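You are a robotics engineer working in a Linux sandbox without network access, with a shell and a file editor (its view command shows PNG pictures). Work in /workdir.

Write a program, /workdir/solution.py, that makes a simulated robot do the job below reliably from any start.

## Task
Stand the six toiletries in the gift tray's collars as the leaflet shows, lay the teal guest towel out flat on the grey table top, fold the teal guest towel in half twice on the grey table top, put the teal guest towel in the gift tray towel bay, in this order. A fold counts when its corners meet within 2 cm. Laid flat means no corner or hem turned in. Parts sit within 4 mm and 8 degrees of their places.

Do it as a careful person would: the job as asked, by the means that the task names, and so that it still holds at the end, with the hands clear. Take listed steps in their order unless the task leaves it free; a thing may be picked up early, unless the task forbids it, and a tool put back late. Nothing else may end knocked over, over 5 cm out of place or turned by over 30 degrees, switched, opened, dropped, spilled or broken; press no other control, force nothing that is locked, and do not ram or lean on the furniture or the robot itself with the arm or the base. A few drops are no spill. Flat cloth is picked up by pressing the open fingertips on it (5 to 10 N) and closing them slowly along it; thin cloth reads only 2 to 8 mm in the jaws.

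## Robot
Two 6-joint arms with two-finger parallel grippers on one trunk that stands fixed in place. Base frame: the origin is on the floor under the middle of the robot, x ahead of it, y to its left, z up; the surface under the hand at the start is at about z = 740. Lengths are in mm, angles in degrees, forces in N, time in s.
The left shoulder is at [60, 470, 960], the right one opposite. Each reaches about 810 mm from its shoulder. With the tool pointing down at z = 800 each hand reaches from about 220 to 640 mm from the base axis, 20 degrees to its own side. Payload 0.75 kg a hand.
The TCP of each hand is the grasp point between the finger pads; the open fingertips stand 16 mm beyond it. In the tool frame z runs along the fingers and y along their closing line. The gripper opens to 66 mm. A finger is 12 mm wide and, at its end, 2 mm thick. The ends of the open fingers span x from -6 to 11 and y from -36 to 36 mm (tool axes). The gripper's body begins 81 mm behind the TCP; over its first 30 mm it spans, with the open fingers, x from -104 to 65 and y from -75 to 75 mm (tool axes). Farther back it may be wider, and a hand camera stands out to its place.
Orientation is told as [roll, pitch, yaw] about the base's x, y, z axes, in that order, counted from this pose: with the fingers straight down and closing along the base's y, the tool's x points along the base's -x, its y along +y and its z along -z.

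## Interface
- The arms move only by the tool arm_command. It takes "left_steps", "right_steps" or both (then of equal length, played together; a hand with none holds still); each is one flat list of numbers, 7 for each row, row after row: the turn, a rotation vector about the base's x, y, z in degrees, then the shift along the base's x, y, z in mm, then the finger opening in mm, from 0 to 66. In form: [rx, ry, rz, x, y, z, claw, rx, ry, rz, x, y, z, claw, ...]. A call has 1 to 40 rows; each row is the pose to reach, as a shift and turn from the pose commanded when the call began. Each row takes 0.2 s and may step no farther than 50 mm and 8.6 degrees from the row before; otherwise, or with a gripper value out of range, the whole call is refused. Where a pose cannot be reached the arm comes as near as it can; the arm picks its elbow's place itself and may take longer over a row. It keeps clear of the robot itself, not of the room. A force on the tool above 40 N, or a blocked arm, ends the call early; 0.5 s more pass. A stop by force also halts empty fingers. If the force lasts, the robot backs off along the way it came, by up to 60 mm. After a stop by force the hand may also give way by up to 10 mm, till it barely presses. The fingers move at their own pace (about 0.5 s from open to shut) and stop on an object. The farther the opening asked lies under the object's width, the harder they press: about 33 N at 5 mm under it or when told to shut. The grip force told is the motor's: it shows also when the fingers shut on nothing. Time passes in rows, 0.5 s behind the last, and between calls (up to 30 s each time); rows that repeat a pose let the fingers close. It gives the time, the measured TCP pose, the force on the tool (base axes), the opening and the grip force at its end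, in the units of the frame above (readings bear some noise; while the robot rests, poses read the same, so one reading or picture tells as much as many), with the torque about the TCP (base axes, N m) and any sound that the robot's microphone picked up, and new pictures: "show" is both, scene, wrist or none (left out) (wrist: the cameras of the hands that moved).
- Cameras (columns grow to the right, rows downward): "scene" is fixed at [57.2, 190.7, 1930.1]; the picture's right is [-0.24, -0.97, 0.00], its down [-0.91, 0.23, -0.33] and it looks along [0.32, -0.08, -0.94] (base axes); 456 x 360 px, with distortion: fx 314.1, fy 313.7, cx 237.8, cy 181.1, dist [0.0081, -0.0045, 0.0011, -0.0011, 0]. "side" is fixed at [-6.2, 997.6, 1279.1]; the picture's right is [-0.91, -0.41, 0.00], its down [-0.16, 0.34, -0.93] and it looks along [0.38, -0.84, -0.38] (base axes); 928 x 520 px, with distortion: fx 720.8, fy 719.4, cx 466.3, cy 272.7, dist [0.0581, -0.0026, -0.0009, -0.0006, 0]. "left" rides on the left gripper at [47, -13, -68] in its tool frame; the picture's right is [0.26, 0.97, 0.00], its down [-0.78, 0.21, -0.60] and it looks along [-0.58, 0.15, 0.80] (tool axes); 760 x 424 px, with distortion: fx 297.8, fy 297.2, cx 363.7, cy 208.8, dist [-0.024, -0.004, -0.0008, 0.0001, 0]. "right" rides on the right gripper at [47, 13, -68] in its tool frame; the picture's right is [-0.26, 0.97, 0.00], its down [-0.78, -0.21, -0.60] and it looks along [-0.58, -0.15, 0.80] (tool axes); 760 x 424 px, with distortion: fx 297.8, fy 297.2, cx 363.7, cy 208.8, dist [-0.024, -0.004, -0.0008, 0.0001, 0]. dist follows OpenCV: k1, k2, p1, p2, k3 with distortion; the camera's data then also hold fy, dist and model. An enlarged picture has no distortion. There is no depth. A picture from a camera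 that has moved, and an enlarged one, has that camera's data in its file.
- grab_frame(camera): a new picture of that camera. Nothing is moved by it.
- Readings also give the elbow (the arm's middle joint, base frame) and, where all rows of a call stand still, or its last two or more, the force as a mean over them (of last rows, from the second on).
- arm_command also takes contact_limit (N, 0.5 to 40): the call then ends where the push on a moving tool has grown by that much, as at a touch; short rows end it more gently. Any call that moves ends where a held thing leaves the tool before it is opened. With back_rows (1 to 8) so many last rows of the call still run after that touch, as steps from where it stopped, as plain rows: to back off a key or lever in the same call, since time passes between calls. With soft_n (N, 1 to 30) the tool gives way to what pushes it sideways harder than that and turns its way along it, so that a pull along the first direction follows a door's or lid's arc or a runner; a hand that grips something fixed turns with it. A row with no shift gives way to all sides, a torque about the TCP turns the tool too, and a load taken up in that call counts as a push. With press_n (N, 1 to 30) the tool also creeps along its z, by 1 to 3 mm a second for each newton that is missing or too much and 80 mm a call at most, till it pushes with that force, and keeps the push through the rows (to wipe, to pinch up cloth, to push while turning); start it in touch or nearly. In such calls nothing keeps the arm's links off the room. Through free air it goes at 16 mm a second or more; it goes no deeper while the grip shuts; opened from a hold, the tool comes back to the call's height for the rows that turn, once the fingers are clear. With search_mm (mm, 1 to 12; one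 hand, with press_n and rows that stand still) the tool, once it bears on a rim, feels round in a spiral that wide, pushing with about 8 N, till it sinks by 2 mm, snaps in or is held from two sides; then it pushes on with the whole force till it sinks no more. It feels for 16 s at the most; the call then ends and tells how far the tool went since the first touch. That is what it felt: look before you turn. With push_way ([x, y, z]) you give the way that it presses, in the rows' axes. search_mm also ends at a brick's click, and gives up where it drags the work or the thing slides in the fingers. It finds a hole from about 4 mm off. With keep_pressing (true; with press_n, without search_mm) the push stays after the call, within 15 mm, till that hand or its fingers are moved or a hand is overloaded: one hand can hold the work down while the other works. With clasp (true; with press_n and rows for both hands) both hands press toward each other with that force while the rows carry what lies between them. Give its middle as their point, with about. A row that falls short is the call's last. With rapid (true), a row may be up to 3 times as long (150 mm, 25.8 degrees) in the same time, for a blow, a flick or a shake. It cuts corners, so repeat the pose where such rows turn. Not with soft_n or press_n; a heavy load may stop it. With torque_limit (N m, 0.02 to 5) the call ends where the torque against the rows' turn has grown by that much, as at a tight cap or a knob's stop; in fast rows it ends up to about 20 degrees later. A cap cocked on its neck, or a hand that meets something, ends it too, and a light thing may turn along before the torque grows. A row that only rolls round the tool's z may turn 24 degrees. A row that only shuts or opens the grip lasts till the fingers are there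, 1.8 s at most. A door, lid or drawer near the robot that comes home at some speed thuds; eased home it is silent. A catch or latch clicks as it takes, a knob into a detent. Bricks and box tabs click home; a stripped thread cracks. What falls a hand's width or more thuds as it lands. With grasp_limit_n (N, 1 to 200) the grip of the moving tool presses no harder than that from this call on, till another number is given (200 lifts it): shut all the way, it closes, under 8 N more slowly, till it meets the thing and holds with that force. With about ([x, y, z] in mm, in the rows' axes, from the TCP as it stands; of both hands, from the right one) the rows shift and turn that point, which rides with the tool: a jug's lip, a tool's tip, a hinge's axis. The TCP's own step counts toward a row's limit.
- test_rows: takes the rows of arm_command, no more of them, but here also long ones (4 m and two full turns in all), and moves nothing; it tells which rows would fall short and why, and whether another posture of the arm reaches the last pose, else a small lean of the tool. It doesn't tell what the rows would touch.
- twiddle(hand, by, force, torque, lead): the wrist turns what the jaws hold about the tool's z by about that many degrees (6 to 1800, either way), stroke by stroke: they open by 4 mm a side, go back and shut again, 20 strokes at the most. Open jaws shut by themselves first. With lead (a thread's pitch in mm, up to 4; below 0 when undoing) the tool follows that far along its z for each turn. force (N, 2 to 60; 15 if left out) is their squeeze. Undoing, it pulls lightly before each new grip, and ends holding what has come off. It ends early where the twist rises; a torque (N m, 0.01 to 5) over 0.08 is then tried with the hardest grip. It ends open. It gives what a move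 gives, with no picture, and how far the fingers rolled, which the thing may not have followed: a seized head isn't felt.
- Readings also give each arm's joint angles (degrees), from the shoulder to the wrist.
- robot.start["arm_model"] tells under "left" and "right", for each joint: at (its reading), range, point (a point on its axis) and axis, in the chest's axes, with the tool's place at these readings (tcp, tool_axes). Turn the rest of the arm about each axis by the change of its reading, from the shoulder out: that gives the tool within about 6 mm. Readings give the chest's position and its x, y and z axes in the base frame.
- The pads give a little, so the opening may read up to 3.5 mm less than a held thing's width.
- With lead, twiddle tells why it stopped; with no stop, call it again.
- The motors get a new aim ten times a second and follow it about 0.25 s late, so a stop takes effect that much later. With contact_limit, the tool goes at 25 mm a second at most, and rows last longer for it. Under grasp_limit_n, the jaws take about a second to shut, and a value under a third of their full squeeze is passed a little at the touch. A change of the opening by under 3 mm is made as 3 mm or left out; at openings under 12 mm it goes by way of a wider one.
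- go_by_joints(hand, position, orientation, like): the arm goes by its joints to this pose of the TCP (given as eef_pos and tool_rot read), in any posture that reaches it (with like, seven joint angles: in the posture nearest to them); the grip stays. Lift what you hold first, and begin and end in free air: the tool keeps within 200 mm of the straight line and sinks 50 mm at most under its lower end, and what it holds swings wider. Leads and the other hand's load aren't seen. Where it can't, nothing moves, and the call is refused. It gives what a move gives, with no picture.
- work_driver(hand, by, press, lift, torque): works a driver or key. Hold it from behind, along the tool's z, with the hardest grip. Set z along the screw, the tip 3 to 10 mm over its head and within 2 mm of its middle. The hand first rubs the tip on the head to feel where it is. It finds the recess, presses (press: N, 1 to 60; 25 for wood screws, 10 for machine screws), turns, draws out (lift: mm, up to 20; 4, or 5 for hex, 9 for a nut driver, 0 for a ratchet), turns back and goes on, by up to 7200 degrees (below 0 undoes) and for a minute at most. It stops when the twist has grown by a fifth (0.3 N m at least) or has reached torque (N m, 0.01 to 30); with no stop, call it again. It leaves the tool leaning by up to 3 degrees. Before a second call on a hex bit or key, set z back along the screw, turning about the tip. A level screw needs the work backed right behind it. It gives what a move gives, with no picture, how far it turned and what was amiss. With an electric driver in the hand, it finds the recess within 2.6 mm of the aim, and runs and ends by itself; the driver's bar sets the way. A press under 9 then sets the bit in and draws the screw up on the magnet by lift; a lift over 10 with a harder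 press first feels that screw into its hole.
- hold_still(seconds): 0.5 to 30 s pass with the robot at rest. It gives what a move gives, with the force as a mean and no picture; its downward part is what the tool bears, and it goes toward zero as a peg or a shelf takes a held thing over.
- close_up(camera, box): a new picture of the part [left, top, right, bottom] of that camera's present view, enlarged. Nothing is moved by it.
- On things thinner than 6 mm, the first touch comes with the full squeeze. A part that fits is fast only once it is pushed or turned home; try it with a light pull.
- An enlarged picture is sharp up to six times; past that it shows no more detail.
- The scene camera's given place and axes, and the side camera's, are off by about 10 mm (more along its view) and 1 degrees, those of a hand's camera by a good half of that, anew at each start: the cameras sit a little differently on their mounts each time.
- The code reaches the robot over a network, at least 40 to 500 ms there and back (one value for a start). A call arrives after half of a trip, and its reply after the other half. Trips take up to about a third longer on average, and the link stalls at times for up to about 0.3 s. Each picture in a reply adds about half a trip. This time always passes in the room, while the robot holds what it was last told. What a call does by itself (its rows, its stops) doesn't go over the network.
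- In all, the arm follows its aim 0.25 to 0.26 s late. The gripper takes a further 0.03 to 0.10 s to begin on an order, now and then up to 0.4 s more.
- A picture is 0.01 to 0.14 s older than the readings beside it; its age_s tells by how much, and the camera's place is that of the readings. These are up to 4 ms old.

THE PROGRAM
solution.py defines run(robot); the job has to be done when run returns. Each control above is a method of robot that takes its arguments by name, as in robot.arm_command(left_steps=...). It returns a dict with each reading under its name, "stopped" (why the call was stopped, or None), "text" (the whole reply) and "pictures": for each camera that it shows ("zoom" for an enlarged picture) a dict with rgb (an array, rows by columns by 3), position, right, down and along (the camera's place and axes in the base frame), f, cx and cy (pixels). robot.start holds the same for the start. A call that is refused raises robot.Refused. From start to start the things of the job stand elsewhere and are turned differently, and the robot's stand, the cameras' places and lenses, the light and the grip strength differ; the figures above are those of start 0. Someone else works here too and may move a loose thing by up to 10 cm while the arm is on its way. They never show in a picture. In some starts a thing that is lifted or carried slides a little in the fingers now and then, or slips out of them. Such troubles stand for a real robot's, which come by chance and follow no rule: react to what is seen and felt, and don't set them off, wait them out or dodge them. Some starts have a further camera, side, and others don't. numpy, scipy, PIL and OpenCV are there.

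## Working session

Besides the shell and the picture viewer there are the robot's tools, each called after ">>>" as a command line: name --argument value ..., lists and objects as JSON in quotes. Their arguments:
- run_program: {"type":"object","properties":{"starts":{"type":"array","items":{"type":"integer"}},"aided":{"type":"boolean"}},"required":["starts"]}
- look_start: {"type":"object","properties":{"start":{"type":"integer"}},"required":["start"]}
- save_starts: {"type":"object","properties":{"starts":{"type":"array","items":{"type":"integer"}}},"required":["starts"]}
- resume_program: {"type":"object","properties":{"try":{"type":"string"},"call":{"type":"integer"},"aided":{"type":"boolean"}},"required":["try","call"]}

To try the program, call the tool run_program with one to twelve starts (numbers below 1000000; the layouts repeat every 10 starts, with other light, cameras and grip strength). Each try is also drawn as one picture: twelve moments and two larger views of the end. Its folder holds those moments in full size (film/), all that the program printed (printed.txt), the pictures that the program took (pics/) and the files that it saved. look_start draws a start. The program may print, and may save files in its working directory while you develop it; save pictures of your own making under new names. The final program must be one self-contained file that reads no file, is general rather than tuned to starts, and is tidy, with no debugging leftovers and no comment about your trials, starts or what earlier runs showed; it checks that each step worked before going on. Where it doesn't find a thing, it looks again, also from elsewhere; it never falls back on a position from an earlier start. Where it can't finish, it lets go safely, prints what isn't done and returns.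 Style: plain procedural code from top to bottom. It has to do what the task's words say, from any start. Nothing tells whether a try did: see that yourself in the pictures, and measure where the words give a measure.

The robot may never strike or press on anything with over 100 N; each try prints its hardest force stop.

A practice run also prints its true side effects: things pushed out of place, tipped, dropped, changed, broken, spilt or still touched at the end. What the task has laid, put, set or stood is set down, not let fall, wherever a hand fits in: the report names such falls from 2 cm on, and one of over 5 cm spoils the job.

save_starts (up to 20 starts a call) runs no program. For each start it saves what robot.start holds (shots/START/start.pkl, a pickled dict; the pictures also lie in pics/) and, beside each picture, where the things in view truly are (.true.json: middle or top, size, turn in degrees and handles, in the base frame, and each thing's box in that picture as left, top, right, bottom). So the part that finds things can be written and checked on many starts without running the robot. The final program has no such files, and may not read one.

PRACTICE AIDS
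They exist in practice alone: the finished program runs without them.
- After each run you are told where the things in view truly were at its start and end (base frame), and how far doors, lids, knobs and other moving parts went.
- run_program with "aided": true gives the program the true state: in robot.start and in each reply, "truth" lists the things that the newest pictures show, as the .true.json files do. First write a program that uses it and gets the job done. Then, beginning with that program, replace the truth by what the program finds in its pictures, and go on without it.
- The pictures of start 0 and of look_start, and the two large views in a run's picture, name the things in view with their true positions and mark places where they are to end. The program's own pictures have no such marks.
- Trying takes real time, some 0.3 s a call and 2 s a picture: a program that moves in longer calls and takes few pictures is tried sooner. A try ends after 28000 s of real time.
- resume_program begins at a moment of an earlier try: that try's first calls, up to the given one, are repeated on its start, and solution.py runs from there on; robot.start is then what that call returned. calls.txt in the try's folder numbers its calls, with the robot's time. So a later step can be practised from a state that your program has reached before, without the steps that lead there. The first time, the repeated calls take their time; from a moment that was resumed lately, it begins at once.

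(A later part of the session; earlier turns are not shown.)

View /workdir/v/a.png

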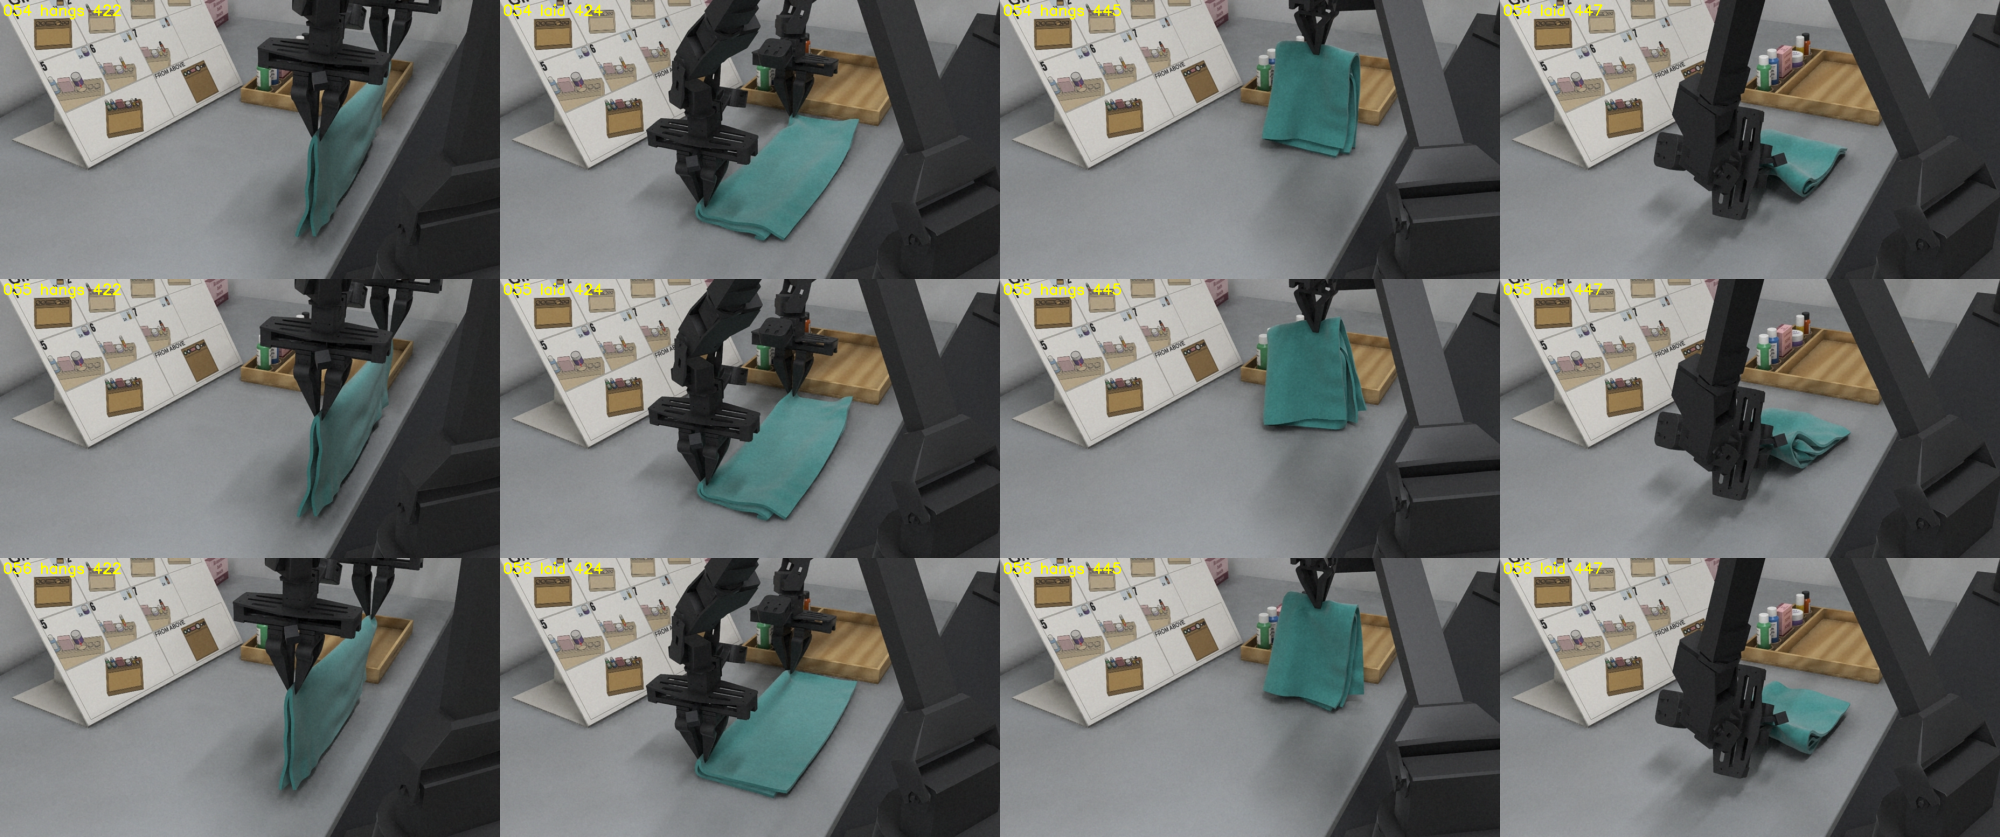

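```bash
cd /workdir; ls; wc -l src/*.py; cat mk.py; cat exp/dev_tail.py; cat exp/e8.py
```

```text
__pycache__
an1.py
an2.py
an3.py
an4.py
cal0.py
counter
dev.py
exp
kin.py
kv.py
lastpic.py
lg.sh
mk.py
mock.py
mont.py
pics
pv.py
runs
shots
solution.py
src
st.py
start0
sub.py
sv.py
sv2.py
sv3.py
t1.py
t10.py
t11.py
t12.py
t13.py
t14.py
t15.py
t16.py
t17.py
t18.py
t19.py
t2.py
t20.py
t21.py
t22.py
t23.py
t24.py
t25.py
t26.py
t27.py
t28.py
t29.py
t3.py
t30.py
t31.py
t32.py
t33.py
t34.py
t35.py
t36.py
t37.py
t38.py
t39.py
t4.py
t40.py
t41.py
t42.py
t43.py
t44.py
t45.py
t46.py
t47.py
t48.py
t49.py
t5.py
t6.py
t7.py
t8.py
t9.py
tl.sh
v
vis0.py
   268 src/a_motion.py
   268 src/b_vision.py
   116 src/c_tray.py
   246 src/d_things.py
   114 src/e_room.py
   149 src/f_survey.py
   423 src/g_items.py
   112 src/h_cloth.py
   239 src/i_hold.py
   175 src/j_flat.py
   112 src/k_fold.py
  2222 total
import sys,glob
src=''.join(open(f).read() for f in sorted(glob.glob('/workdir/src/[a-z]_*.py')))
if len(sys.argv)>1: src+=open('/workdir/exp/dev_tail.py').read()+''.join(open(f).read() for f in sys.argv[1:] if f!='-')
compile(src,'solution.py','exec'); open('/workdir/solution.py','w').write(src); print(len(src.splitlines()),'lines')


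# ======== development only
import pickle, time, traceback, sys
np.set_printoptions(suppress=True, linewidth=200, precision=1)
TRUE = {}
NAMES={'bath foam':'small bath foam bottle','soap':'rose soap carton','shower gel':'small shower gel bottle','bath oil':'bath oil vial','lip balm':'lip balm stick','body butter':'body butter jar','towel':'teal guest towel','tray':'gift tray','leaflet':'gift set leaflet'}
def log(*a):
    with open('log.txt','a') as f: f.write(' '.join(str(x) for x in a)+'\n')
def true(name): return TRUE.get(NAMES.get(name,name))
class Proxy:
    def __init__(s,robot):
        s.r=robot; s.start=robot.start; s.Refused=robot.Refused; s.n=0; s.t0=time.time(); s.note(robot.start)
    def note(s,r):
        for t in r.get('truth') or []: TRUE[t['name']]=t
    def __getattr__(s,k):
        def call(**a):
            r=getattr(s.r,k)(**a); s.n+=1; s.note(r)
            f=sys._getframe(1); chain_=[]
            while f and len(chain_)<5 and f.f_code.co_name!='run': chain_.append(f.f_code.co_name); f=f.f_back
            who='<'.join(c for c in chain_ if c not in('command','go','<dictcomp>','<listcomp>'))
            if k=='arm_command':
                S['reply']=r
                log(f"#{s.n} t={r['time']:.0f} real={time.time()-s.t0:.0f} {who}",*[f"{h[0]} n={len(a[h+'_steps'])//7} {hand_pose(h)[0]} F={force(h)} o={opening(h)} g={r[h+'_grip_force']}" for h in HANDS if h+'_steps' in a],{x:y for x,y in a.items() if 'steps' not in x} or '',r['stopped'] or '',[l[:200] for l in r['text'].splitlines() if 'short' in l] or '',[l for l in r['text'].splitlines() if 'sound' in l.lower() or 'heard' in l.lower()] or '')
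            else: log(f"#{s.n} {k} {a.get('camera','')} {who}")
            return r
        return call
KEEP=[]
def keep(tag,view,**more):
    KEEP.append(dict({k:v for k,v in view.items() if k not in('rgb','raw')},tag=tag,u8=np.clip(view['raw'],0,255).astype(np.uint8),truth=dict(TRUE),n=S['robot'].n,**more))
def dump():
    pickle.dump((KEEP,{k:v for k,v in S.items() if k not in('robot','reply')}),open('keep.pkl','wb'))
def save_state(name):
    pickle.dump(dict({k:v for k,v in S.items() if k not in('robot','reply')},reply={k:v for k,v in S['reply'].items() if k!='pictures'}),open(name,'wb'))
def tpose(name):
    t=true(name); return np.r_[t['centre'],t['yaw'],t['tilt']] if t else None
def spy():
    G=globals(); fi,ft=fit_item,fit_tray
    def fit_item_(view,name,guess,doubt,spread,hidden=False):
        p,share=fi(view,name,guess,doubt,spread,hidden); who=sys._getframe(1).f_code.co_name
        if who not in('recognise','<listcomp>'):
            t=tpose(name)
            log(f'   fit {name} {who} share={share:.2f} step={step_between(guess,p)} mid={middle_of(name,p)} tilt={np.degrees(np.arccos(min(1,p[1][2,2]))):.1f} true={t}')
            keep(who,view,item=name,guess=guess,fit=p,share=share,held=dict(S['held']),tray=S['tray'],items=dict(S['item']),args=(doubt,spread))
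        return p,share
    def fit_tray_(view,guess,doubt,hidden=False):
        r=ft(view,guess,doubt,hidden); who=sys._getframe(1).f_code.co_name
        if who=='follow_tray': log(f'   tray share={r[1]:.2f} step={step_between(guess,r[0])} at={r[0][0]} {turn_of(r[0][1])} true={tpose("tray")}')
        return r
    tf=track_face
    def track_face_(view,name,guess,face,hand_at):
        p,m=tf(view,name,guess,face,hand_at); t=tpose(name); tt=true('tray')
        rel=placed(inverse(S['tray']),middle_of(name,p))-placed(inverse((at(tt['centre'],TABLE),turn(Z*(tt['yaw']+90)))),t[:3])
        log(f'   track {name} match={m:.2f} step={step_between(guess,p)} err_rel_tray={rel} true={t}')
        keep('track',view,item=name,guess=guess,fit=p,share=m,held=dict(S['held']),tray=S['tray'],items=dict(S['item']),face=face)
        return p,m
    G['fit_item'],G['fit_tray'],G['track_face']=fit_item_,fit_tray_,track_face_
def begin(robot):
    set_up_arms(robot); set_up_cameras(robot)
    S.update(leaflet=None,item={},heap=np.empty((0,3)),packed=[],collar={n:n for n in ITEMS}); S['ruled out']=[]; S['failed poses']=[]; S['misses']=[]
    learn_balance(view_of('scene',robot.start['pictures']['scene']))
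    learn_the_rig()
    log('tray',S['tray'][0],tpose('tray'))
    for h in HANDS: log(h,S['arm'][h]['offsets'],S['camera'][h]['error'])
    take_stock()
    try: read_leaflet(); log('COLLAR',S['collar'],S['robot'].n)
    except GiveUp: log('COLLAR unread')
    log('leaflet',S['leaflet'] and (placed(S['leaflet'],96.5*X),bearing(S['leaflet'][1][:,0])-90),tpose('leaflet'))
    for n,p in S['item'].items(): log(n,middle_of(n,p),round(bearing(p[1][:,0])),standing(p),tpose(n))
import glob
def resume(robot):
    r=robot.start
    for f in sorted(glob.glob('/workdir/runs/*/state*.pkl'),reverse=True):
        try: s=pickle.load(open(f,'rb'))
        except Exception: continue
        p=s.get('reply',{})
        if abs(p.get('time',-9)-r['time'])<1.2 and all(length(np.array(p[h+'_eef_pos'])-r.get(h+'_eef_pos',p[h+'_eef_pos']))<3 for h in HANDS):
            S.update(s); S.update(robot=robot,reply=r if 'left_eef_pos' in r else p); robot.n=s.get('calls',0) or int(open(f.rsplit('/',1)[0]+'/calls.txt').read().splitlines()[-1].split()[0]); log('resumed',f); return
    raise RuntimeError('no state')
def mark(tag=''):
    S['calls']=S['robot'].n; save_state(f'state_{S["calls"]}.pkl'); log('MARK',tag,S['calls'])
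def tc(fresh=True):
    if fresh: S['robot'].grab_frame(camera='scene')
    t=true('towel'); return np.array(t['own_corners'],float)
def snap(tag,cam='scene'):
    v=look(cam,block((170,640),(-260,330),(TABLE,)) if cam=='scene' else None); keep(tag,v); t=true('towel')
    log('SNAP',tag,np.array(t['own_corners']).round().astype(int).tolist(),'open',t.get('lies_open'),'top',t.get('top_z')); return v
def side(tag,box=((180,560),(-80,330),(TABLE,TABLE+140))):
    if 'side' not in S['camera']:
        p=S['robot'].grab_frame(camera='side')['pictures']['side']
        S['camera']['side']=dict(given=camera_pose(p),error=np.zeros(6),lens=lens_of(p),balance=np.ones(3))
    v=look('side',block(*box)); keep(tag,v); t=true('towel')
    log('SNAP',tag,np.array(t['own_corners']).round().astype(int).tolist(),'open',t.get('lies_open'),'top',t.get('top_z')); return v
def shown(tag,views,loop):
    if not views: log("SHOW none"); return
    t=true('towel'); C=np.array(t['own_corners'],float); V=vertices(loop)
    KEEP.append(dict(tag=tag,map=[np.nan_to_num(from_above(v,np.where(behind_fingers(v)[...,None],np.float32(0),v['rgb']),(130,-330),(700,370),TABLE+3,1.5)).clip(0,255).astype(np.uint8) for v in views],loop=loop,V=V,C=C,n=S['robot'].n,towel=S['towel'],views=[dict({k:x for k,x in v.items() if k not in('rgb','raw')},u8=np.clip(v['raw'],0,255).astype(np.uint8)) for v in views]))
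    log('SHOW',tag,C.round().astype(int).tolist(),'open',t.get('lies_open'),'top',t.get('top_z'),'hems',[(round(h['length']),round(h['bulge'])) for h in hems_of(loop)])
def show(tag):
    views,loop=survey_towel(); KEEP[-1]['tag']=tag; return views,loop,vertices(loop)
def spy_cloth():
    G=globals(); sv=sight_vertex; lk=look; last={}; S.setdefault('laid',0)
    def look_(*a): last['v']=lk(*a); return last['v']
    def sight_vertex_(hand,vertex,*a):
        p=sv(hand,vertex,*a); C=tc(False); log('   sight',hand,vertex['point'],'->',p,'true',C[np.linalg.norm(C-vertex['point'],axis=1).argmin()])
        if CLOSE: keep('sight',last['v'],sets=[((vertex['point'] if p is None else p)+vertex['rim']+3*Z,(0,255,255))])
        return p
    su,pn,hg,tt,la=survey_towel,pinch,hang,take_tail,lift_abreast
    def survey_(*a):
        r=su(*a); shown('',*r); mark(); return r
    def pinch_0(goals,*a):
        log('   hold',[(h[0],p[0][:2].round().tolist(),round(bearing(-p[1][:,0])),round(np.degrees(np.arccos(-p[1][2,2])))) for h,p in goals.items()])
        if KEEP and 'map' in KEEP[-1] and 'hold' not in KEEP[-1]: KEEP[-1]['hold']=[p[0] for p in goals.values()]; KEEP[-1]['who']=[h[0].upper() for h in goals]
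        return pn(goals,*a)
    def hang_(hand):
        r=hg(hand); C=tc(False); p=hand_pose(hand)[0]; keep('hang %d'%r,last['v'])
        log('   hang',hand,r,'true',round(p[2]-C[:,2].min()),'from corners',np.linalg.norm(C-p,axis=1).round(),opening(hand)); return r
    def take_tail_(hand):
        v=lk(hand); keep('tail',v); return tt(hand)
    def lift_(*a):
        r=la(*a); C=tc(); log('   lifted',a,r,[np.linalg.norm(C-hand_pose(h)[0],axis=1).round().tolist() for h in HANDS]); return r
    G['look'],G['sight_vertex'],G['survey_towel'],G['pinch'],G['hang'],G['take_tail'],G['lift_abreast']=look_,sight_vertex_,survey_,pinch_0,hang_,take_tail_,lift_
CLOSE=False
def spreads():
    C=tc(False)[:,:2]; d=np.linalg.norm(C[:,None]-C,axis=2); return d
class Late(Exception): pass
def elapsed(): return time.time()-S['robot'].t0
def shot(tag,hand,c,**more):
    keep(tag,look(hand,c+block((-30,65),(-65*SIDE[hand],30*SIDE[hand]),(0,25))),corner=c,shot=True,order=S.get('order'),**more)
def CC(): return tc(False)[S['order']]
def view_corners(tag,corners,high=False):
    for h,c in corners.items():
        S['arm'][h]['claw']=0.0
        if length(hand_pose(h)[0]-beside(h,c)[0])>130: travel(h,beside(h,c),pace=42)
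    far={h:[beside(h,c)] for h,c in corners.items() if length(hand_pose(h)[0]-beside(h,c)[0])>12}
    if far: move({h:[raised(hand_pose(h),TABLE+45)]+p for h,p in far.items()},pace=30)
    for h,c in corners.items(): shot(tag,h,c)
    if high:
        move({h:[shifted(h,np.array([25,-35*SIDE[h],50]))] for h in corners},pace=30)
        for h,c in corners.items(): shot(tag+'hi',h,c)
def nudge(tag,tops,shifts,plies,rng):
    gape=float(rng.choice([0,30])); push=float(rng.choice([1.5,3,6])); inset=float(rng.choice([22,32]))
    pts=obstacles(); C0=CC()
    goals={h:leaning(h,np.array([max(p[0]+inset,228),p[1]-SIDE[h]*(inset+gape/2),TABLE+PLY*plies]),0,pts) for h,p in tops.items()}
    come_down(goals,gape,plies,push)
    a={h:hand_pose(h)[0] for h in tops}
    for h in tops: shot(tag+'p0',h,at(tops[h],TABLE))
    C1=CC()
    move({h:[shifted(h,at(shifts[h],0))] for h in tops},pace=4,rest=1,press_n=push,push_way=[0,0,-1])
    b={h:hand_pose(h)[0] for h in tops}; F={h:force(h) for h in tops}
    tc(); C2=CC()
    together({h:shifted(h,(TABLE+48-hand_pose(h)[0][2])*Z) for h in tops},pace=10)
    return dict(tag=tag,gape=gape,push=push,inset=inset,shifts=shifts,a=a,b=b,F=F,C0=C0,C1=C1,C2=C2,tops=tops)
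def note(N):
    N['C3']=CC(); KEEP.append(dict(tag='nudge',N=N))
    for h in N['a']:
        log('NUDGE',N['tag'],h,N['gape'],N['push'],N['inset'],'want',N['shifts'][h][:2],'hand',(N['b'][h]-N['a'][h])[:2],'z',N['a'][h][2].round(),'moved',(N['C3']-N['C0'])[:,:2].round().astype(int).tolist())
def spy_folds():
    G=globals(); pn,rl,ga,sv=pinch,release,gather,survey_towel
    def pinch_(*a):
        r=pn(*a); log('   bites',r and [b[:2] for b in r.values()],[opening(h) for h in a[0]],'PINCH',len(a[0]),a[2:],bool(r),sys._getframe(1).f_code.co_name); return r
    def gather_(s,p):
        g=S['arm'][next(iter(s))]['claw']; r=ga(s,p); log('   GATHER',sys._getframe(1).f_code.co_name,g,p,r,[(h[0],opening(h)) for h in s]); return r
    def release_(w,*a,**k):
        if sys._getframe(1).f_code.co_name in('fold_over','lay_in'): tc(); log('   landed',[(hand_pose(h)[0].round().tolist(),opening(h)) for h in w],CC().round().astype(int).tolist())
        rl(w,*a,**k)
    def survey_():
        if elapsed()>LIMIT+420: raise Late()
        return sv()
    G['pinch'],G['release'],G['gather'],G['survey_towel']=pinch_,release_,gather_,survey_
LIMIT=3500
def rel(): C=CC()[:,:2]; return [spreads().max().round(),C[2]-C[1],C[3]-C[1],C[0]-C[1]]
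def towel_trial():
    rng=np.random.default_rng(int(S['tray'][0][1]**2*7)%1000); y,near=S['place']
    for cycle in range(12):
        t0=time.time(); n0=S['robot'].n
        log('===== flatten'); hems=lay_flat(); C=tc(False); dump()
        order=S['order']=[np.linalg.norm(C-h['ends'][0]['point'],axis=1).argmin() for h in hems]
        log('RES0',S['robot'].n-n0,round(time.time()-t0),true('towel').get('lies_open'),C[order].round().astype(int).tolist())
        corners=dict(zip(HANDS,[e['point'] for e in hems[0]['ends']]))
        view_corners('f0',corners)
        ALLOW[0]=rng.choice([4,10])*X-4*Y; ALLOW[1]=3*X-19*Y
        log('===== fold 1')
        if not fold_once(hems): continue
        view_corners('f1',corners,True); C=CC()[:,:2]
        log('RES1',ALLOW[0],C[3]-C[0],C[2]-C[1])
        if max(length(C[3]-C[0]),length(C[2]-C[1]))>70: continue
        for rnd in range(4):
            C=CC(); err=dict(left=C[0]-4*Y-C[3],right=C[1]-C[2])
            if rnd==1: err={h:e+np.array([rng.uniform(-12,14),rng.uniform(-10,10),0]) for h,e in err.items()}
            if rnd==3 and max(length(e[:2]) for e in err.values())<5: break
            N=nudge('n1',dict(left=C[3],right=C[2]),err,2,rng)
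            view_corners('f1n',corners); note(N)
        loop=survey_towel()[1]; hems=oblong(loop); C=CC()[:,:2]; KEEP[-1].update(tag='F1',order=order)
        log('RES1N',C[3]-C[0],C[2]-C[1],hems and [round(h['length']) for h in hems])
        if not hems or area_of(loop)>0.6: continue
        log('===== fold 2')
        if not fold_again(loop,hems): continue
        corners=dict(right=hems[0]['ends'][1]['point']); park('left')
        view_corners('f2',corners,True); log('RES2',*rel()); dump()
        if spreads().max()>80: continue
        for rnd in range(3):
            C=CC(); err=dict(right=(C[1]+C[2])/2+3*Y-C[0])
            if rnd==1: err={h:e+np.array([rng.uniform(-12,12),rng.uniform(-10,12),0]) for h,e in err.items()}
            N=nudge('n2',dict(right=C[0]),err,4,rng)
            view_corners('f2n',corners); note(N)
        log('RES2N',*rel())
        for k in range(5):
            loop=survey_towel()[1]; hems=oblong(loop); KEEP[-1].update(tag='F2',order=order)
            if not hems:
                H=[h for h in hems_of(loop) if h['inward'][1]>0.8]
                if not H or area_of(loop)>0.35: break
                hems=[None,H[0]]
            last=k==4 or elapsed()>LIMIT
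            how=dict(bite=rng.choice([42,50]),height=rng.choice([13,18,22]),askew=rng.choice([-20,-35])); COMB[0]=rng.choice([0,20])
            log('===== carry',how,COMB[0]); before=rel()
            if not scoop(hems[1],**how): log('RES3 none'); continue
            tc(); log('   scooped',opening('right'),*rel(),CC()[:,2])
            frame=(lambda: S['tray']) if last else (lambda: (np.array([near+85-BAY,y-80,TABLE-TRAY_FLOOR]),np.eye(3)))
            sw=sweep; first=[1]
            def sweep_(*a,**k):
                sw(*a,**k)
                if first: first.pop(); tc(); log('   hangs',opening('right'),np.linalg.norm(CC()-hand_pose('right')[0],axis=1).round())
            globals()['sweep']=sweep_
            lay_in(frame,wrap(bearing(frame()[1][:,0])-bearing(hems[1]['along'])),last)
            globals()['sweep']=sw
            c=at(placed(frame(),np.array([BAY-73,-88,0])),TABLE)
            if last:
                S['arm']['right']['claw']=0.0; go('right',raised(hand_pose('right'),TABLE+110))
                go('right',(beside('right',c)[0]+55*Z,beside('right',c)[1])); shot('bay','right',c,tray=S['tray'])
            else: view_corners('f3',dict(right=c))
            log('RES3',how,COMB[0],*before,'->',*rel(),np.array(true('towel')['centre'])-placed(frame(),BAY*X),last)
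            if last:
                travel('right',pose_to_see('right',placed(S['tray'],-35*X),attitude(0,-20),330),pace=40); keep('bayall',look('right',tray_points()),tray=S['tray'],order=order); park('right'); return
            if spreads().max()>90: break
        if elapsed()>LIMIT-600: return
def run(robot):
    robot=Proxy(robot)
    try:
        begin(robot); S['towel']=at(S['heap'].mean(0),TABLE); S['dice']=np.random.default_rng(0)
        S['table edge']=S['tray'][0][0]-TRAY_HALF-45
        for n in ITEMS:
            log('=====',n); pack(n)
        S['heap']=np.empty((0,3)); park('left'); choose_place(); log('PLACE',S['place']); spy_cloth(); spy_folds()
        towel_trial()
    except Late: log('LATE')
    except Exception: log(traceback.format_exc()); print('failed')
    log('END',robot.n); dump(); save_state('state.pkl')
```

```bash
cd /workdir; cat src/a_motion.py src/i_hold.py
```

```text
"""Pack the gift tray: six toiletries into their collars, then the towel spread, folded and laid in.

Lengths are in mm and angles in degrees, in the base frame. A pose is a pair (point, axes).
A hand's pose is that of the point midway between its fingertips.
"""
import cv2
import numpy as np
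from scipy.optimize import least_squares
from scipy.spatial import ConvexHull

HANDS = ("left", "right")
SIDE = {"left": 1, "right": -1}
OTHER = {"left": "right", "right": "left"}
TABLE = 740.0
X, Y, Z = np.eye(3)
S = {}  # all that is measured during the job


class GiveUp(Exception):
    """A step that did not work, however it was tried."""


# ---------------------------------------------------------------- geometry

def turn(vector):
    return cv2.Rodrigues(np.radians(np.asarray(vector, float)))[0]


def turn_of(axes):
    return np.degrees(cv2.Rodrigues(axes)[0].ravel())


def length(v):
    return float(np.linalg.norm(v))


def unit(v):
    return v / (np.linalg.norm(v, axis=-1, keepdims=True) + 1e-9)


def wrap(angle, period=360):
    return (angle + period / 2) % period - period / 2


def bearing(v):
    return float(np.degrees(np.arctan2(v[1], v[0])))


def heading(yaw):
    return turn(Z * yaw)[:, 0]


def at(point, z):
    return np.array([point[0], point[1], z], float)


def chain(a, b):
    """The pose b, given in the frame a, in the frame that a is given in."""
    return a[0] + a[1] @ b[0], a[1] @ b[1]


def inverse(pose):
    return -pose[1].T @ pose[0], pose[1].T


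def placed(pose, points):
    return pose[0] + points @ pose[1].T


def nudged(pose, step):
    """The pose turned about its own point by step[:3] and shifted by step[3:]."""
    return pose[0] + step[3:], turn(step[:3]) @ pose[1]


def step_between(a, b):
    return np.r_[turn_of(b[1] @ a[1].T), b[0] - a[0]]


def attitude(yaw, tilt=0.0, roll=0.0):
    """Tool axes of a hand that faces yaw, its fingers leaning forward from straight down by tilt."""
    return turn(Z * yaw) @ turn(-Y * tilt) @ turn(X * roll) @ np.diag([-1.0, 1.0, -1.0])


# ---------------------------------------------------------------- the arms

TIP = 16.0  # from the TCP to the fingertips
PAD_MIDDLE = 2.0 * X  # the pads lie a little beside the tool's axis
FOREARM_TO_TOOL = np.array([[0.0, 0, 1], [0, 1, 0], [-1, 0, 0]])
JOINT_LOW = np.array([-170, -88, -76, -170, 15, -170])
JOINT_HIGH = np.array([170, 78, 75, 170, 123, 170])
FRICTION_LAG = np.array([0.27, 0.56, 0.49, 0.15, 0.14, 0.32])  # how far a moving joint trails its aim


def set_up_arms(robot):
    S.update(robot=robot, reply=robot.start, arm={}, held={})
    chest = np.array(robot.start["chest position"])
    for hand in HANDS:
        model = robot.start["arm_model"][hand]
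        shoulder, elbow, wrist = (np.array(model["point"][i]) for i in (1, 3, 5))
        S["arm"][hand] = dict(
            shoulder=chest + shoulder,
            links=(length(elbow - shoulder), length(wrist - elbow), length(model["tcp"] - wrist) + TIP),
            offsets=np.zeros(6), lag=np.zeros(6), claw=66.0)


def forward(hand, q):
    """The hand's pose at these joint angles."""
    arm = S["arm"][hand]
    upper, fore, tool = arm["links"]
    waist = turn(Z * q[0])
    forearm = waist @ turn(Y * (q[1] + q[2]))
    axes = forearm @ turn(X * q[3]) @ turn(Y * q[4]) @ turn(X * q[5]) @ FOREARM_TO_TOOL
    elbow = arm["shoulder"] + upper * (waist @ turn(Y * q[1]))[:, 2]
    return elbow + fore * forearm[:, 0] + tool * axes[:, 2], axes


def joints(hand, pose):
    """The joint angles that give the pose, or that come nearest to it."""
    arm = S["arm"][hand]
    upper, fore, tool = arm["links"]
    wrist = pose[0] - tool * pose[1][:, 2] - arm["shoulder"]
    span = length(wrist)
    at_shoulder = np.degrees(np.arccos(np.clip((upper**2 + span**2 - fore**2) / (2 * upper * span), -1, 1)))
    at_elbow = np.degrees(np.arccos(np.clip((upper**2 + fore**2 - span**2) / (2 * upper * fore), -1, 1)))
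    q = [bearing(wrist), bearing([wrist[2], length(wrist[:2])]) - at_shoulder, 90 - at_elbow]
    m = (turn(Z * q[0]) @ turn(Y * (q[1] + q[2]))).T @ pose[1] @ FOREARM_TO_TOOL.T
    bend = np.degrees(np.arccos(np.clip(m[0, 0], -1, 1)))
    return np.array(q + [bearing([-m[2, 0], m[1, 0]]), bend, bearing([m[0, 2], m[0, 1]])])


def true_pose(hand, q):
    """Where the hand really is when its joints read q."""
    point, axes = forward(hand, q + S["arm"][hand]["offsets"])
    return point + axes @ PAD_MIDDLE, axes


def read_joints(hand, pose):
    """What the joints read when the hand really is at the pose."""
    return joints(hand, (pose[0] - pose[1] @ PAD_MIDDLE, pose[1])) - S["arm"][hand]["offsets"]


def slack(hand, pose):
    """How far the joints are from their nearest limit at the pose; negative if it is out of reach."""
    q = read_joints(hand, pose)
    return float(min((q - JOINT_LOW).min(), (JOINT_HIGH - q).min()))


def joints_now(hand):
    roll, pitch, yaw = S["reply"][hand + "_tool_rot"]
    axes = attitude(yaw, -pitch, roll)
    return joints(hand, (np.array(S["reply"][hand + "_eef_pos"]) + TIP * axes[:, 2], axes))


def hand_pose(hand):
    return true_pose(hand, joints_now(hand))


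def opening(hand):
    return S["reply"][hand + "_opening"]


def force(hand):
    return np.array(S["reply"][hand + "_ft_force"])


def command(**arguments):
    S["reply"] = S["robot"].arm_command(**arguments)
    return S["reply"]["stopped"]


def tcp_step(hand, q_from, q_to):
    """The turn and shift of a row that takes the joints from one reading to another."""
    (a, a_axes), (b, b_axes) = forward(hand, q_from), forward(hand, q_to)
    return step_between((a - TIP * a_axes[:, 2], a_axes), (b - TIP * b_axes[:, 2], b_axes))


def within_reach(hand, pose):
    """The pose, drawn toward the shoulder if the arm is too short for it."""
    upper, fore, tool = S["arm"][hand]["links"]
    wrist = pose[0] - tool * pose[1][:, 2] - S["arm"][hand]["shoulder"]
    return pose[0] - unit(wrist) * max(0, length(wrist) - 0.989 * (upper + fore)), pose[1]


def joint_track(hand, poses, counts):
    """Joint readings along straight lines through the poses, and each joint's lag on the way."""
    q, lag, start = joints_now(hand), S["arm"][hand]["lag"], hand_pose(hand)
    track = []
    for pose, count in zip(poses, counts):
        step = step_between(start, pose)
        for i in range(1, count + 1):
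            q_next = read_joints(hand, within_reach(hand, nudged(start, step * i / count)))
            moving = np.abs(q_next - q) > 0.04
            lag = np.where(moving, np.sign(q_next - q) * FRICTION_LAG, lag)
            q = np.where(moving, q_next, q)
            track.append((q_next, lag))
        start = pose
    return track


def eased(tracks, aims):
    """The tracks, with further rows wherever one would step farther than a row may."""
    result = {hand: [] for hand in tracks}
    for i in range(len(next(iter(tracks.values())))):
        steps = [tcp_step(hand, aims[hand], sum(track[i])) for hand, track in tracks.items()]
        parts = 1 + int(max(max(length(step[:3]) / 8.2, length(step[3:]) / 48) for step in steps))
        for hand, track in tracks.items():
            q, lag = track[i]
            result[hand] += [(aim - lag, lag) for aim in np.linspace(aims[hand], q + lag, parts + 1)[1:]]
        aims = {hand: sum(track[i]) for hand, track in tracks.items()}
    return result


def move(paths, pace=32.0, rest=0, widen=0.0, **options):
    """Take each hand through its list of poses, all in step, at pace mm a row, leading the aim by the joints'
    friction, while the fingers part by widen mm a row. Returns why the move was stopped, or None."""
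    spans = []
    for hand, poses in paths.items():
        steps = [step_between(a, b) for a, b in zip([hand_pose(hand)] + poses, poses)]
        spans.append([max(length(s[3:]) / pace, length(s[:3]) / min(6.0, 2 + pace / 5)) for s in steps])
    counts = np.maximum(np.ceil(np.max(spans, axis=0)), 1).astype(int)
    tracks = {hand: joint_track(hand, poses, counts) for hand, poses in paths.items()}
    aims = {hand: joints_now(hand) + S["arm"][hand]["lag"] for hand in paths}
    tracks = eased({hand: track + track[-1:] * rest for hand, track in tracks.items()}, aims)
    for first in range(0, len(next(iter(tracks.values()))), 40):
        rows, before = {}, {hand: joints_now(hand) for hand in paths}
        for hand, track in tracks.items():
            rows[hand + "_steps"] = []
            for q, lag in track[first:first + 40]:
                S["arm"][hand]["claw"] = np.clip(S["arm"][hand]["claw"] + widen, 0, 66)
                rows[hand + "_steps"] += [float(v) for v in (*tcp_step(hand, aims[hand], q + lag), S["arm"][hand]["claw"])]
        stopped = command(**rows, **options)
        for hand, track in tracks.items():
            q, lag = track[first:first + 40][-1]
            aims[hand] = q + lag
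            short = np.clip(q + lag - joints_now(hand), -FRICTION_LAG, FRICTION_LAG)
            far = np.abs(joints_now(hand) - before[hand]) > 0.15
            S["arm"][hand]["lag"] = np.zeros(6) if stopped else np.where(far, lag, short)
        if stopped:
            return stopped
    return None


def go(hand, *poses, **options):
    return move({hand: list(poses)}, **options)


def settle(goals, within=1.5, tries=4):
    """Correct the hands until they rest that near their goals; height counts for less."""
    for _ in range(tries):
        off = {hand: [goal] for hand, goal in goals.items()
               if length((step_between(hand_pose(hand), goal) * [1, 1, 1, 1, 1, 0.4])) > within}
        if not off or move(off, pace=10):
            return


def shifted(hand, shift):
    point, axes = hand_pose(hand)
    return point + shift, axes


def set_claws(openings, rows=2, **options):
    """Take the fingers to these openings, evenly over that many rows."""
    steps = {}
    for hand, width in openings.items():
        widths = [*np.linspace(min(66, max(0, opening(hand))), width, rows)[1:], width]
        steps[hand + "_steps"] = [float(v) for w in widths for v in (0, 0, 0, 0, 0, 0, w)]
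        S["arm"][hand]["claw"] = float(width)
    return command(**steps, **options)


# ---------------------------------------------------------------- holding cloth

ANY_WAY = block((0, 180), (0, -15, 15, -30, 30, -45, 45), (-30, -15, 0, 15, 30, 42))  # facing, askew and tilt of a pinch
ACROSS = block((-90, 90), np.arange(-40, 41, 10), (-15, 0, 15, 25, 33, 40))


def sight_vertex(hand, vertex, z):
    """Where the hand's camera has the vertex from close by; None if it is not there."""
    view, rim = look(hand), vertex["rim"]
    teal = np.minimum(tint(view["rgb"], TEAL, 2.0), 0.09) + np.where(behind_fingers(view), np.nan, 0).astype(np.float32)
    along = unit(rim[6:] - rim[:-6])
    pose, share, _ = fit_edges(view, (at(vertex["point"], z), np.eye(3)),
                               lambda _: [(teal, 0.02, rim[3:-3], along, np.cross(along, Z))],
                               (16, 10, 6, 4), [0.05, 0.05, 3, 12, 12, 0.05], within=3)
    return at(pose[0], TABLE) if share > 0.4 else None


def yaw_of(hand):
    """Where the hand would face if it stood upright, counted on from where its arm points."""
    point, axes = hand_pose(hand)
    lean = np.cross(axes[:, 2], -Z)
    axes = turn(unit(lean) * np.degrees(np.arccos(-axes[2, 2]))) @ axes
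    return facing(hand, point) + wrap(bearing(-axes[:, 0]) - facing(hand, point))


def leaning(hand, point, yaw, points):
    """The pose at the point, facing yaw, that leans no more than reach and room ask for."""
    outward, best = heading(facing(hand, point)), (-np.inf, None)
    for lean in range(0, 76, 5):
        for way in (outward, -X, X) if lean else (X,):
            pose = point, turn(np.cross(way, Z) * lean) @ attitude(yaw)
            margin = min(slack(hand, pose) - 10, trunk_gap(hand, pose) - 5, clearance(pose, hand_boxes(None, 10), points) - 12)
            best = max(best, (margin, pose), key=lambda entry: entry[0])
        if best[0] > 0:
            break
    return best[1]


def over(pose, height=70):
    """The pose from which the hand sees the spot that it is to pinch."""
    return pose[0] + height * Z + (0.2 * height) * unit(pose[1][:, 0] * [1, 1, 0]), pose[1]


def pinches(hand, vertex, inset, ways=ANY_WAY, dip=0):
    """The poses in which the hand can pinch the cloth that far in from the vertex, as (cost, pose), the best first."""
    point, found = at(vertex["point"] + inset * vertex["inward"], TABLE + PLY), []
    points = np.r_[obstacles(heap=False), other_hand(hand)]
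    for about, askew, tilt in ways:
        pose = point, turn(np.cross(vertex["inward"], Z) * dip) @ attitude(bearing(vertex["inward"]) + about + askew, tilt)
        spare = min(slack(hand, pose), slack(hand, over(pose)))
        if spare > 4 and min(trunk_gap(hand, pose), trunk_gap(hand, over(pose))) > 0:
            room = min(clearance(here, hand_boxes(None, 66), points) for here in (pose, over(pose)))
            if room > 5:
                found.append((abs(askew) / 15 + abs(tilt) / 20 + abs(read_joints(hand, pose)[5]) / 90
                              + max(0, 10 - spare) / 4 + max(0, 20 - room) / 8, pose))
    return sorted(found, key=lambda entry: entry[0])


def hands_apart(poses):
    """The gap between the two hands at these poses."""
    return clearance(poses["left"], hand_boxes(None, 66), placed(poses["right"], PALM_SKIN))


def two_pinches(pair, *how):
    """The best poses for the left and the right hand on these two vertices, as (cost, poses); None if there are none."""
    options = [(a[0] + b[0], dict(left=a[1], right=b[1]))
               for b in pinches("right", pair["right"], *how)[:12] for a in pinches("left", pair["left"], *how)[:12]]
    for cost, poses in sorted(options, key=lambda entry: entry[0]):
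        if hands_apart(poses) > 25 and hands_apart({hand: over(pose) for hand, pose in poses.items()}) > 15:
            return cost, poses
    return None


def best_pair(pairs, *how):
    """Of these (cost, spot, spot), the pair that the hands can best pinch, as (poses, spots); None if there is none."""
    best = np.inf, None
    for cost, *spots in sorted(pairs, key=lambda entry: entry[0]):
        pair = dict(zip(HANDS, sorted(spots, key=lambda spot: -spot["point"][1])))
        found = cost < best[0] and two_pinches(pair, *how)
        if found and cost + found[0] < best[0]:
            best = cost + found[0], (found[1], pair)
    return best[1]


def together(*stages, **options):
    """Take the hands through these stages, each of which has a pose for each hand; go on if cloth slips from one."""
    for _ in range(3):
        stopped = move({hand: [stage[hand] for stage in stages] for hand in stages[0]}, **options)
        if "held thing" not in (stopped or ""):
            break
        gaps = [sum(length(pose[0] - hand_pose(hand)[0]) for hand, pose in stage.items()) for stage in stages]
        stages = stages[int(np.argmin(gaps)):]


def has_cloth(hand):
    return S["arm"][hand]["claw"] == 0 and opening(hand) > 1.0


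def along_jaws(hand, way):
    """The part of a level direction that lies along the fingers' closing line."""
    line = unit(hand_pose(hand)[1][:, 1] * [1, 1, 0])
    return line * (line @ unit(way * [1, 1, 0]))


def press(slides, widths, push):
    """Press the fingertips on the cloth while they go through these openings and each hand follows them along its slide."""
    command(press_n=push, push_way=[0, 0, -1], **{hand + "_steps": [
        float(v) for width in widths for v in (0, 0, 0, *slide * (widths[0] - width) / 2, width)] for hand, slide in slides.items()})


def come_down(goals, gape, plies, push):
    """Set the fingertips, that far apart, on that many plies."""
    for hand in goals:
        S["arm"][hand]["claw"] = gape
    above = {hand: (point + (10 + PLY * plies) * Z, axes) for hand, (point, axes) in goals.items()}
    together(above, pace=16)
    settle(above, within=2.5, tries=2)
    together(goals, pace=6)
    press({hand: 0 * X for hand in goals}, [gape] * 5, push)


def touch_cloth(goals, spots, gape, plies):
    """Look again at each hand's spot and press the open fingertips on the cloth there. Gives for each hand how far
    from its spot the inner finger is, or None if the cloth is not there."""
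    for hand in HANDS:
        if hand not in goals and not has_cloth(hand):
            park(hand)
    try:
        for hand, pose in goals.items():
            S["arm"][hand]["claw"] = 66.0
            travel(hand, over(pose), pace=42)
    except GiveUp:
        return None
    seen = {hand: sight_vertex(hand, spots[hand], TABLE + PLY * (plies - 0.5)) for hand in goals}
    if any(point is None for point in seen.values()):
        return None
    come_down({hand: (point + seen[hand] - spots[hand]["point"] + 3 * (plies - 1) * Z, axes)
               for hand, (point, axes) in goals.items()}, gape, plies, 7 + (plies > 1))
    offsets = {}
    for hand in goals:
        tip = hand_pose(hand)[0]
        close = sight_vertex(hand, dict(spots[hand], point=seen[hand]), tip[2] + PLY * plies / 3)
        offsets[hand] = tip + gape / 2 * unit(along_jaws(hand, spots[hand]["inward"])) - (seen[hand] if close is None else close)
    return offsets


def gather(slides, push):
    """Close the pressed fingertips along the cloth; tells whether all these hands caught it, and if not, lets go."""
    press(slides, [*np.linspace(S["arm"][next(iter(slides))]["claw"], 0, 9), 0], push)
    set_claws({hand: 0 for hand in slides})
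    for hand in slides:
        S["arm"][hand]["lag"] = np.zeros(6)
    if all(has_cloth(hand) for hand in slides):
        return True
    release({hand: -slide for hand, slide in slides.items()})
    return False


def pinch(goals, spots, gape=40.0, plies=1):
    """Pinch the cloth up at each hand's spot. On several plies, and toward another hand, the inner finger stays
    where it is and pins the cloth. Gives how far from its spot that finger pressed, or None if nothing was caught."""
    offsets = touch_cloth(goals, spots, gape, plies)
    middle = np.mean([point for point, _ in goals.values()], axis=0)
    slides = {hand: spots[hand]["inward"] if plies > 1 else along_jaws(hand, middle - goals[hand][0]) for hand in goals}
    return offsets if offsets and gather(slides, 7 + (plies > 1)) else None


def choose_place():
    """Settle the flat towel's lane and the x of its near hem, so that the right hand can best reach its far hem."""
    places = []
    for y, near, _ in block(np.arange(100, 161, 15), np.maximum((230, 221, 212), S["table edge"] + 12), (0,)):
        spots = [dict(point=np.array([near + TOWEL[0] + farther, y + aside - 150, TABLE]), inward=-X)
                 for farther, aside in ((-8, 0), (0, 0), (10, -8), (10, 8))]
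        costs = [min([cost for cost, _ in pinches("right", spot, 8, ACROSS)] + [15]) for spot in spots]
        places.append((np.mean(costs) - near / 15, y, near))
    S["place"] = min(places)[1:]


def sweep(paths, spin=0.0, **options):
    """Take the fingertips, which hold cloth, through these points, and turn the hands by spin as far as they can."""
    points, poses = obstacles(heap=False), {}
    corners = {hand: [hand_pose(hand)[0], *path] for hand, path in paths.items()}
    counts = np.max([np.linalg.norm(np.diff(path, axis=0), axis=1) for path in corners.values()], axis=0) // 60 + 1
    for hand, path in corners.items():
        spots = np.concatenate([np.linspace(a, b, int(count) + 1)[1:] for a, b, count in zip(path, path[1:], counts)])
        ahead = facing(hand, path[-1])
        yaws = np.linspace(yaw_of(hand), np.clip(yaw_of(hand) + spin, ahead - 145, ahead + 145), len(spots) + 1)[1:]
        poses[hand] = [leaning(hand, spot, yaw, points) for spot, yaw in zip(spots, yaws)]
    together(*(dict(zip(poses, stage)) for stage in zip(*poses.values())), **options)


def release(ways, comb=0, height=70):
    """Open the hands, each shifting its way so that the finger behind stays where it is. Let that finger comb
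    the hem out by that many mm, and lift the hands off."""
    together(*({hand: shifted(hand, (4.5 * way + 0.7 * Z) * row) for hand, way in ways.items()} for row in range(1, 5)),
             widen=10.5)
    if comb:
        together({hand: shifted(hand, comb * way + 4 * Z) for hand, way in ways.items()}, pace=8)
    together({hand: shifted(hand, height * Z) for hand in ways}, pace=15)


def abreast(gap, *stages):
    """Paths for both hands, that far apart on either side of the towel's lane, through these (x, height)."""
    return {hand: [np.array([x, S["place"][0] + SIDE[hand] * gap / 2, TABLE + height]) for x, height in stages]
            for hand in HANDS}


def lift_abreast(gap, height):
    """Lift the cloth that both hands hold over the lane, turning them about their middle; tells whether both kept it."""
    left, right = (hand_pose(hand)[0] + 110 * Z for hand in HANDS)
    (y, near), middle, span = S["place"], (left + right) / 2, left - right
    spin, shift = 90 - bearing(span), np.array([near + 110, y, TABLE + height]) - middle
    change = gap * heading(bearing(span)) - span
    sweep({hand: [middle + share * shift + SIDE[hand] * turn(Z * spin * share) @ (span + share * change) / 2
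                  for share in (0, 0.25, 0.5, 0.75, 1)] for hand in HANDS}, spin, pace=26)
    return all(has_cloth(hand) for hand in HANDS)


def spread_out(gap, away):
    """Lift the cloth that both hands hold and draw it down on the table, away from the robot or toward it.
    Tells whether both hands kept it to the end."""
    y, near = S["place"]
    if away:
        start, end = near - 5, near + 278
        way = (start + 50, 220), (end - 30, 50)
    else:
        start, end = near + 302, near + 19
        way = (start - 85, 227), (end + 35, 50)
    if not lift_abreast(gap - 12, 360):
        return False
    sweep(abreast(gap, (start, 300), (start, 268)), pace=22, rest=5)
    if not all(has_cloth(hand) for hand in HANDS):
        return False
    sweep(abreast(gap, *way, (end, 12)), pace=30)
    release({hand: along_jaws(hand, SIDE[hand] * Y) for hand in HANDS})
    S.update(towel=np.array([near + 150, y, TABLE]), laid=end)
    return True
```

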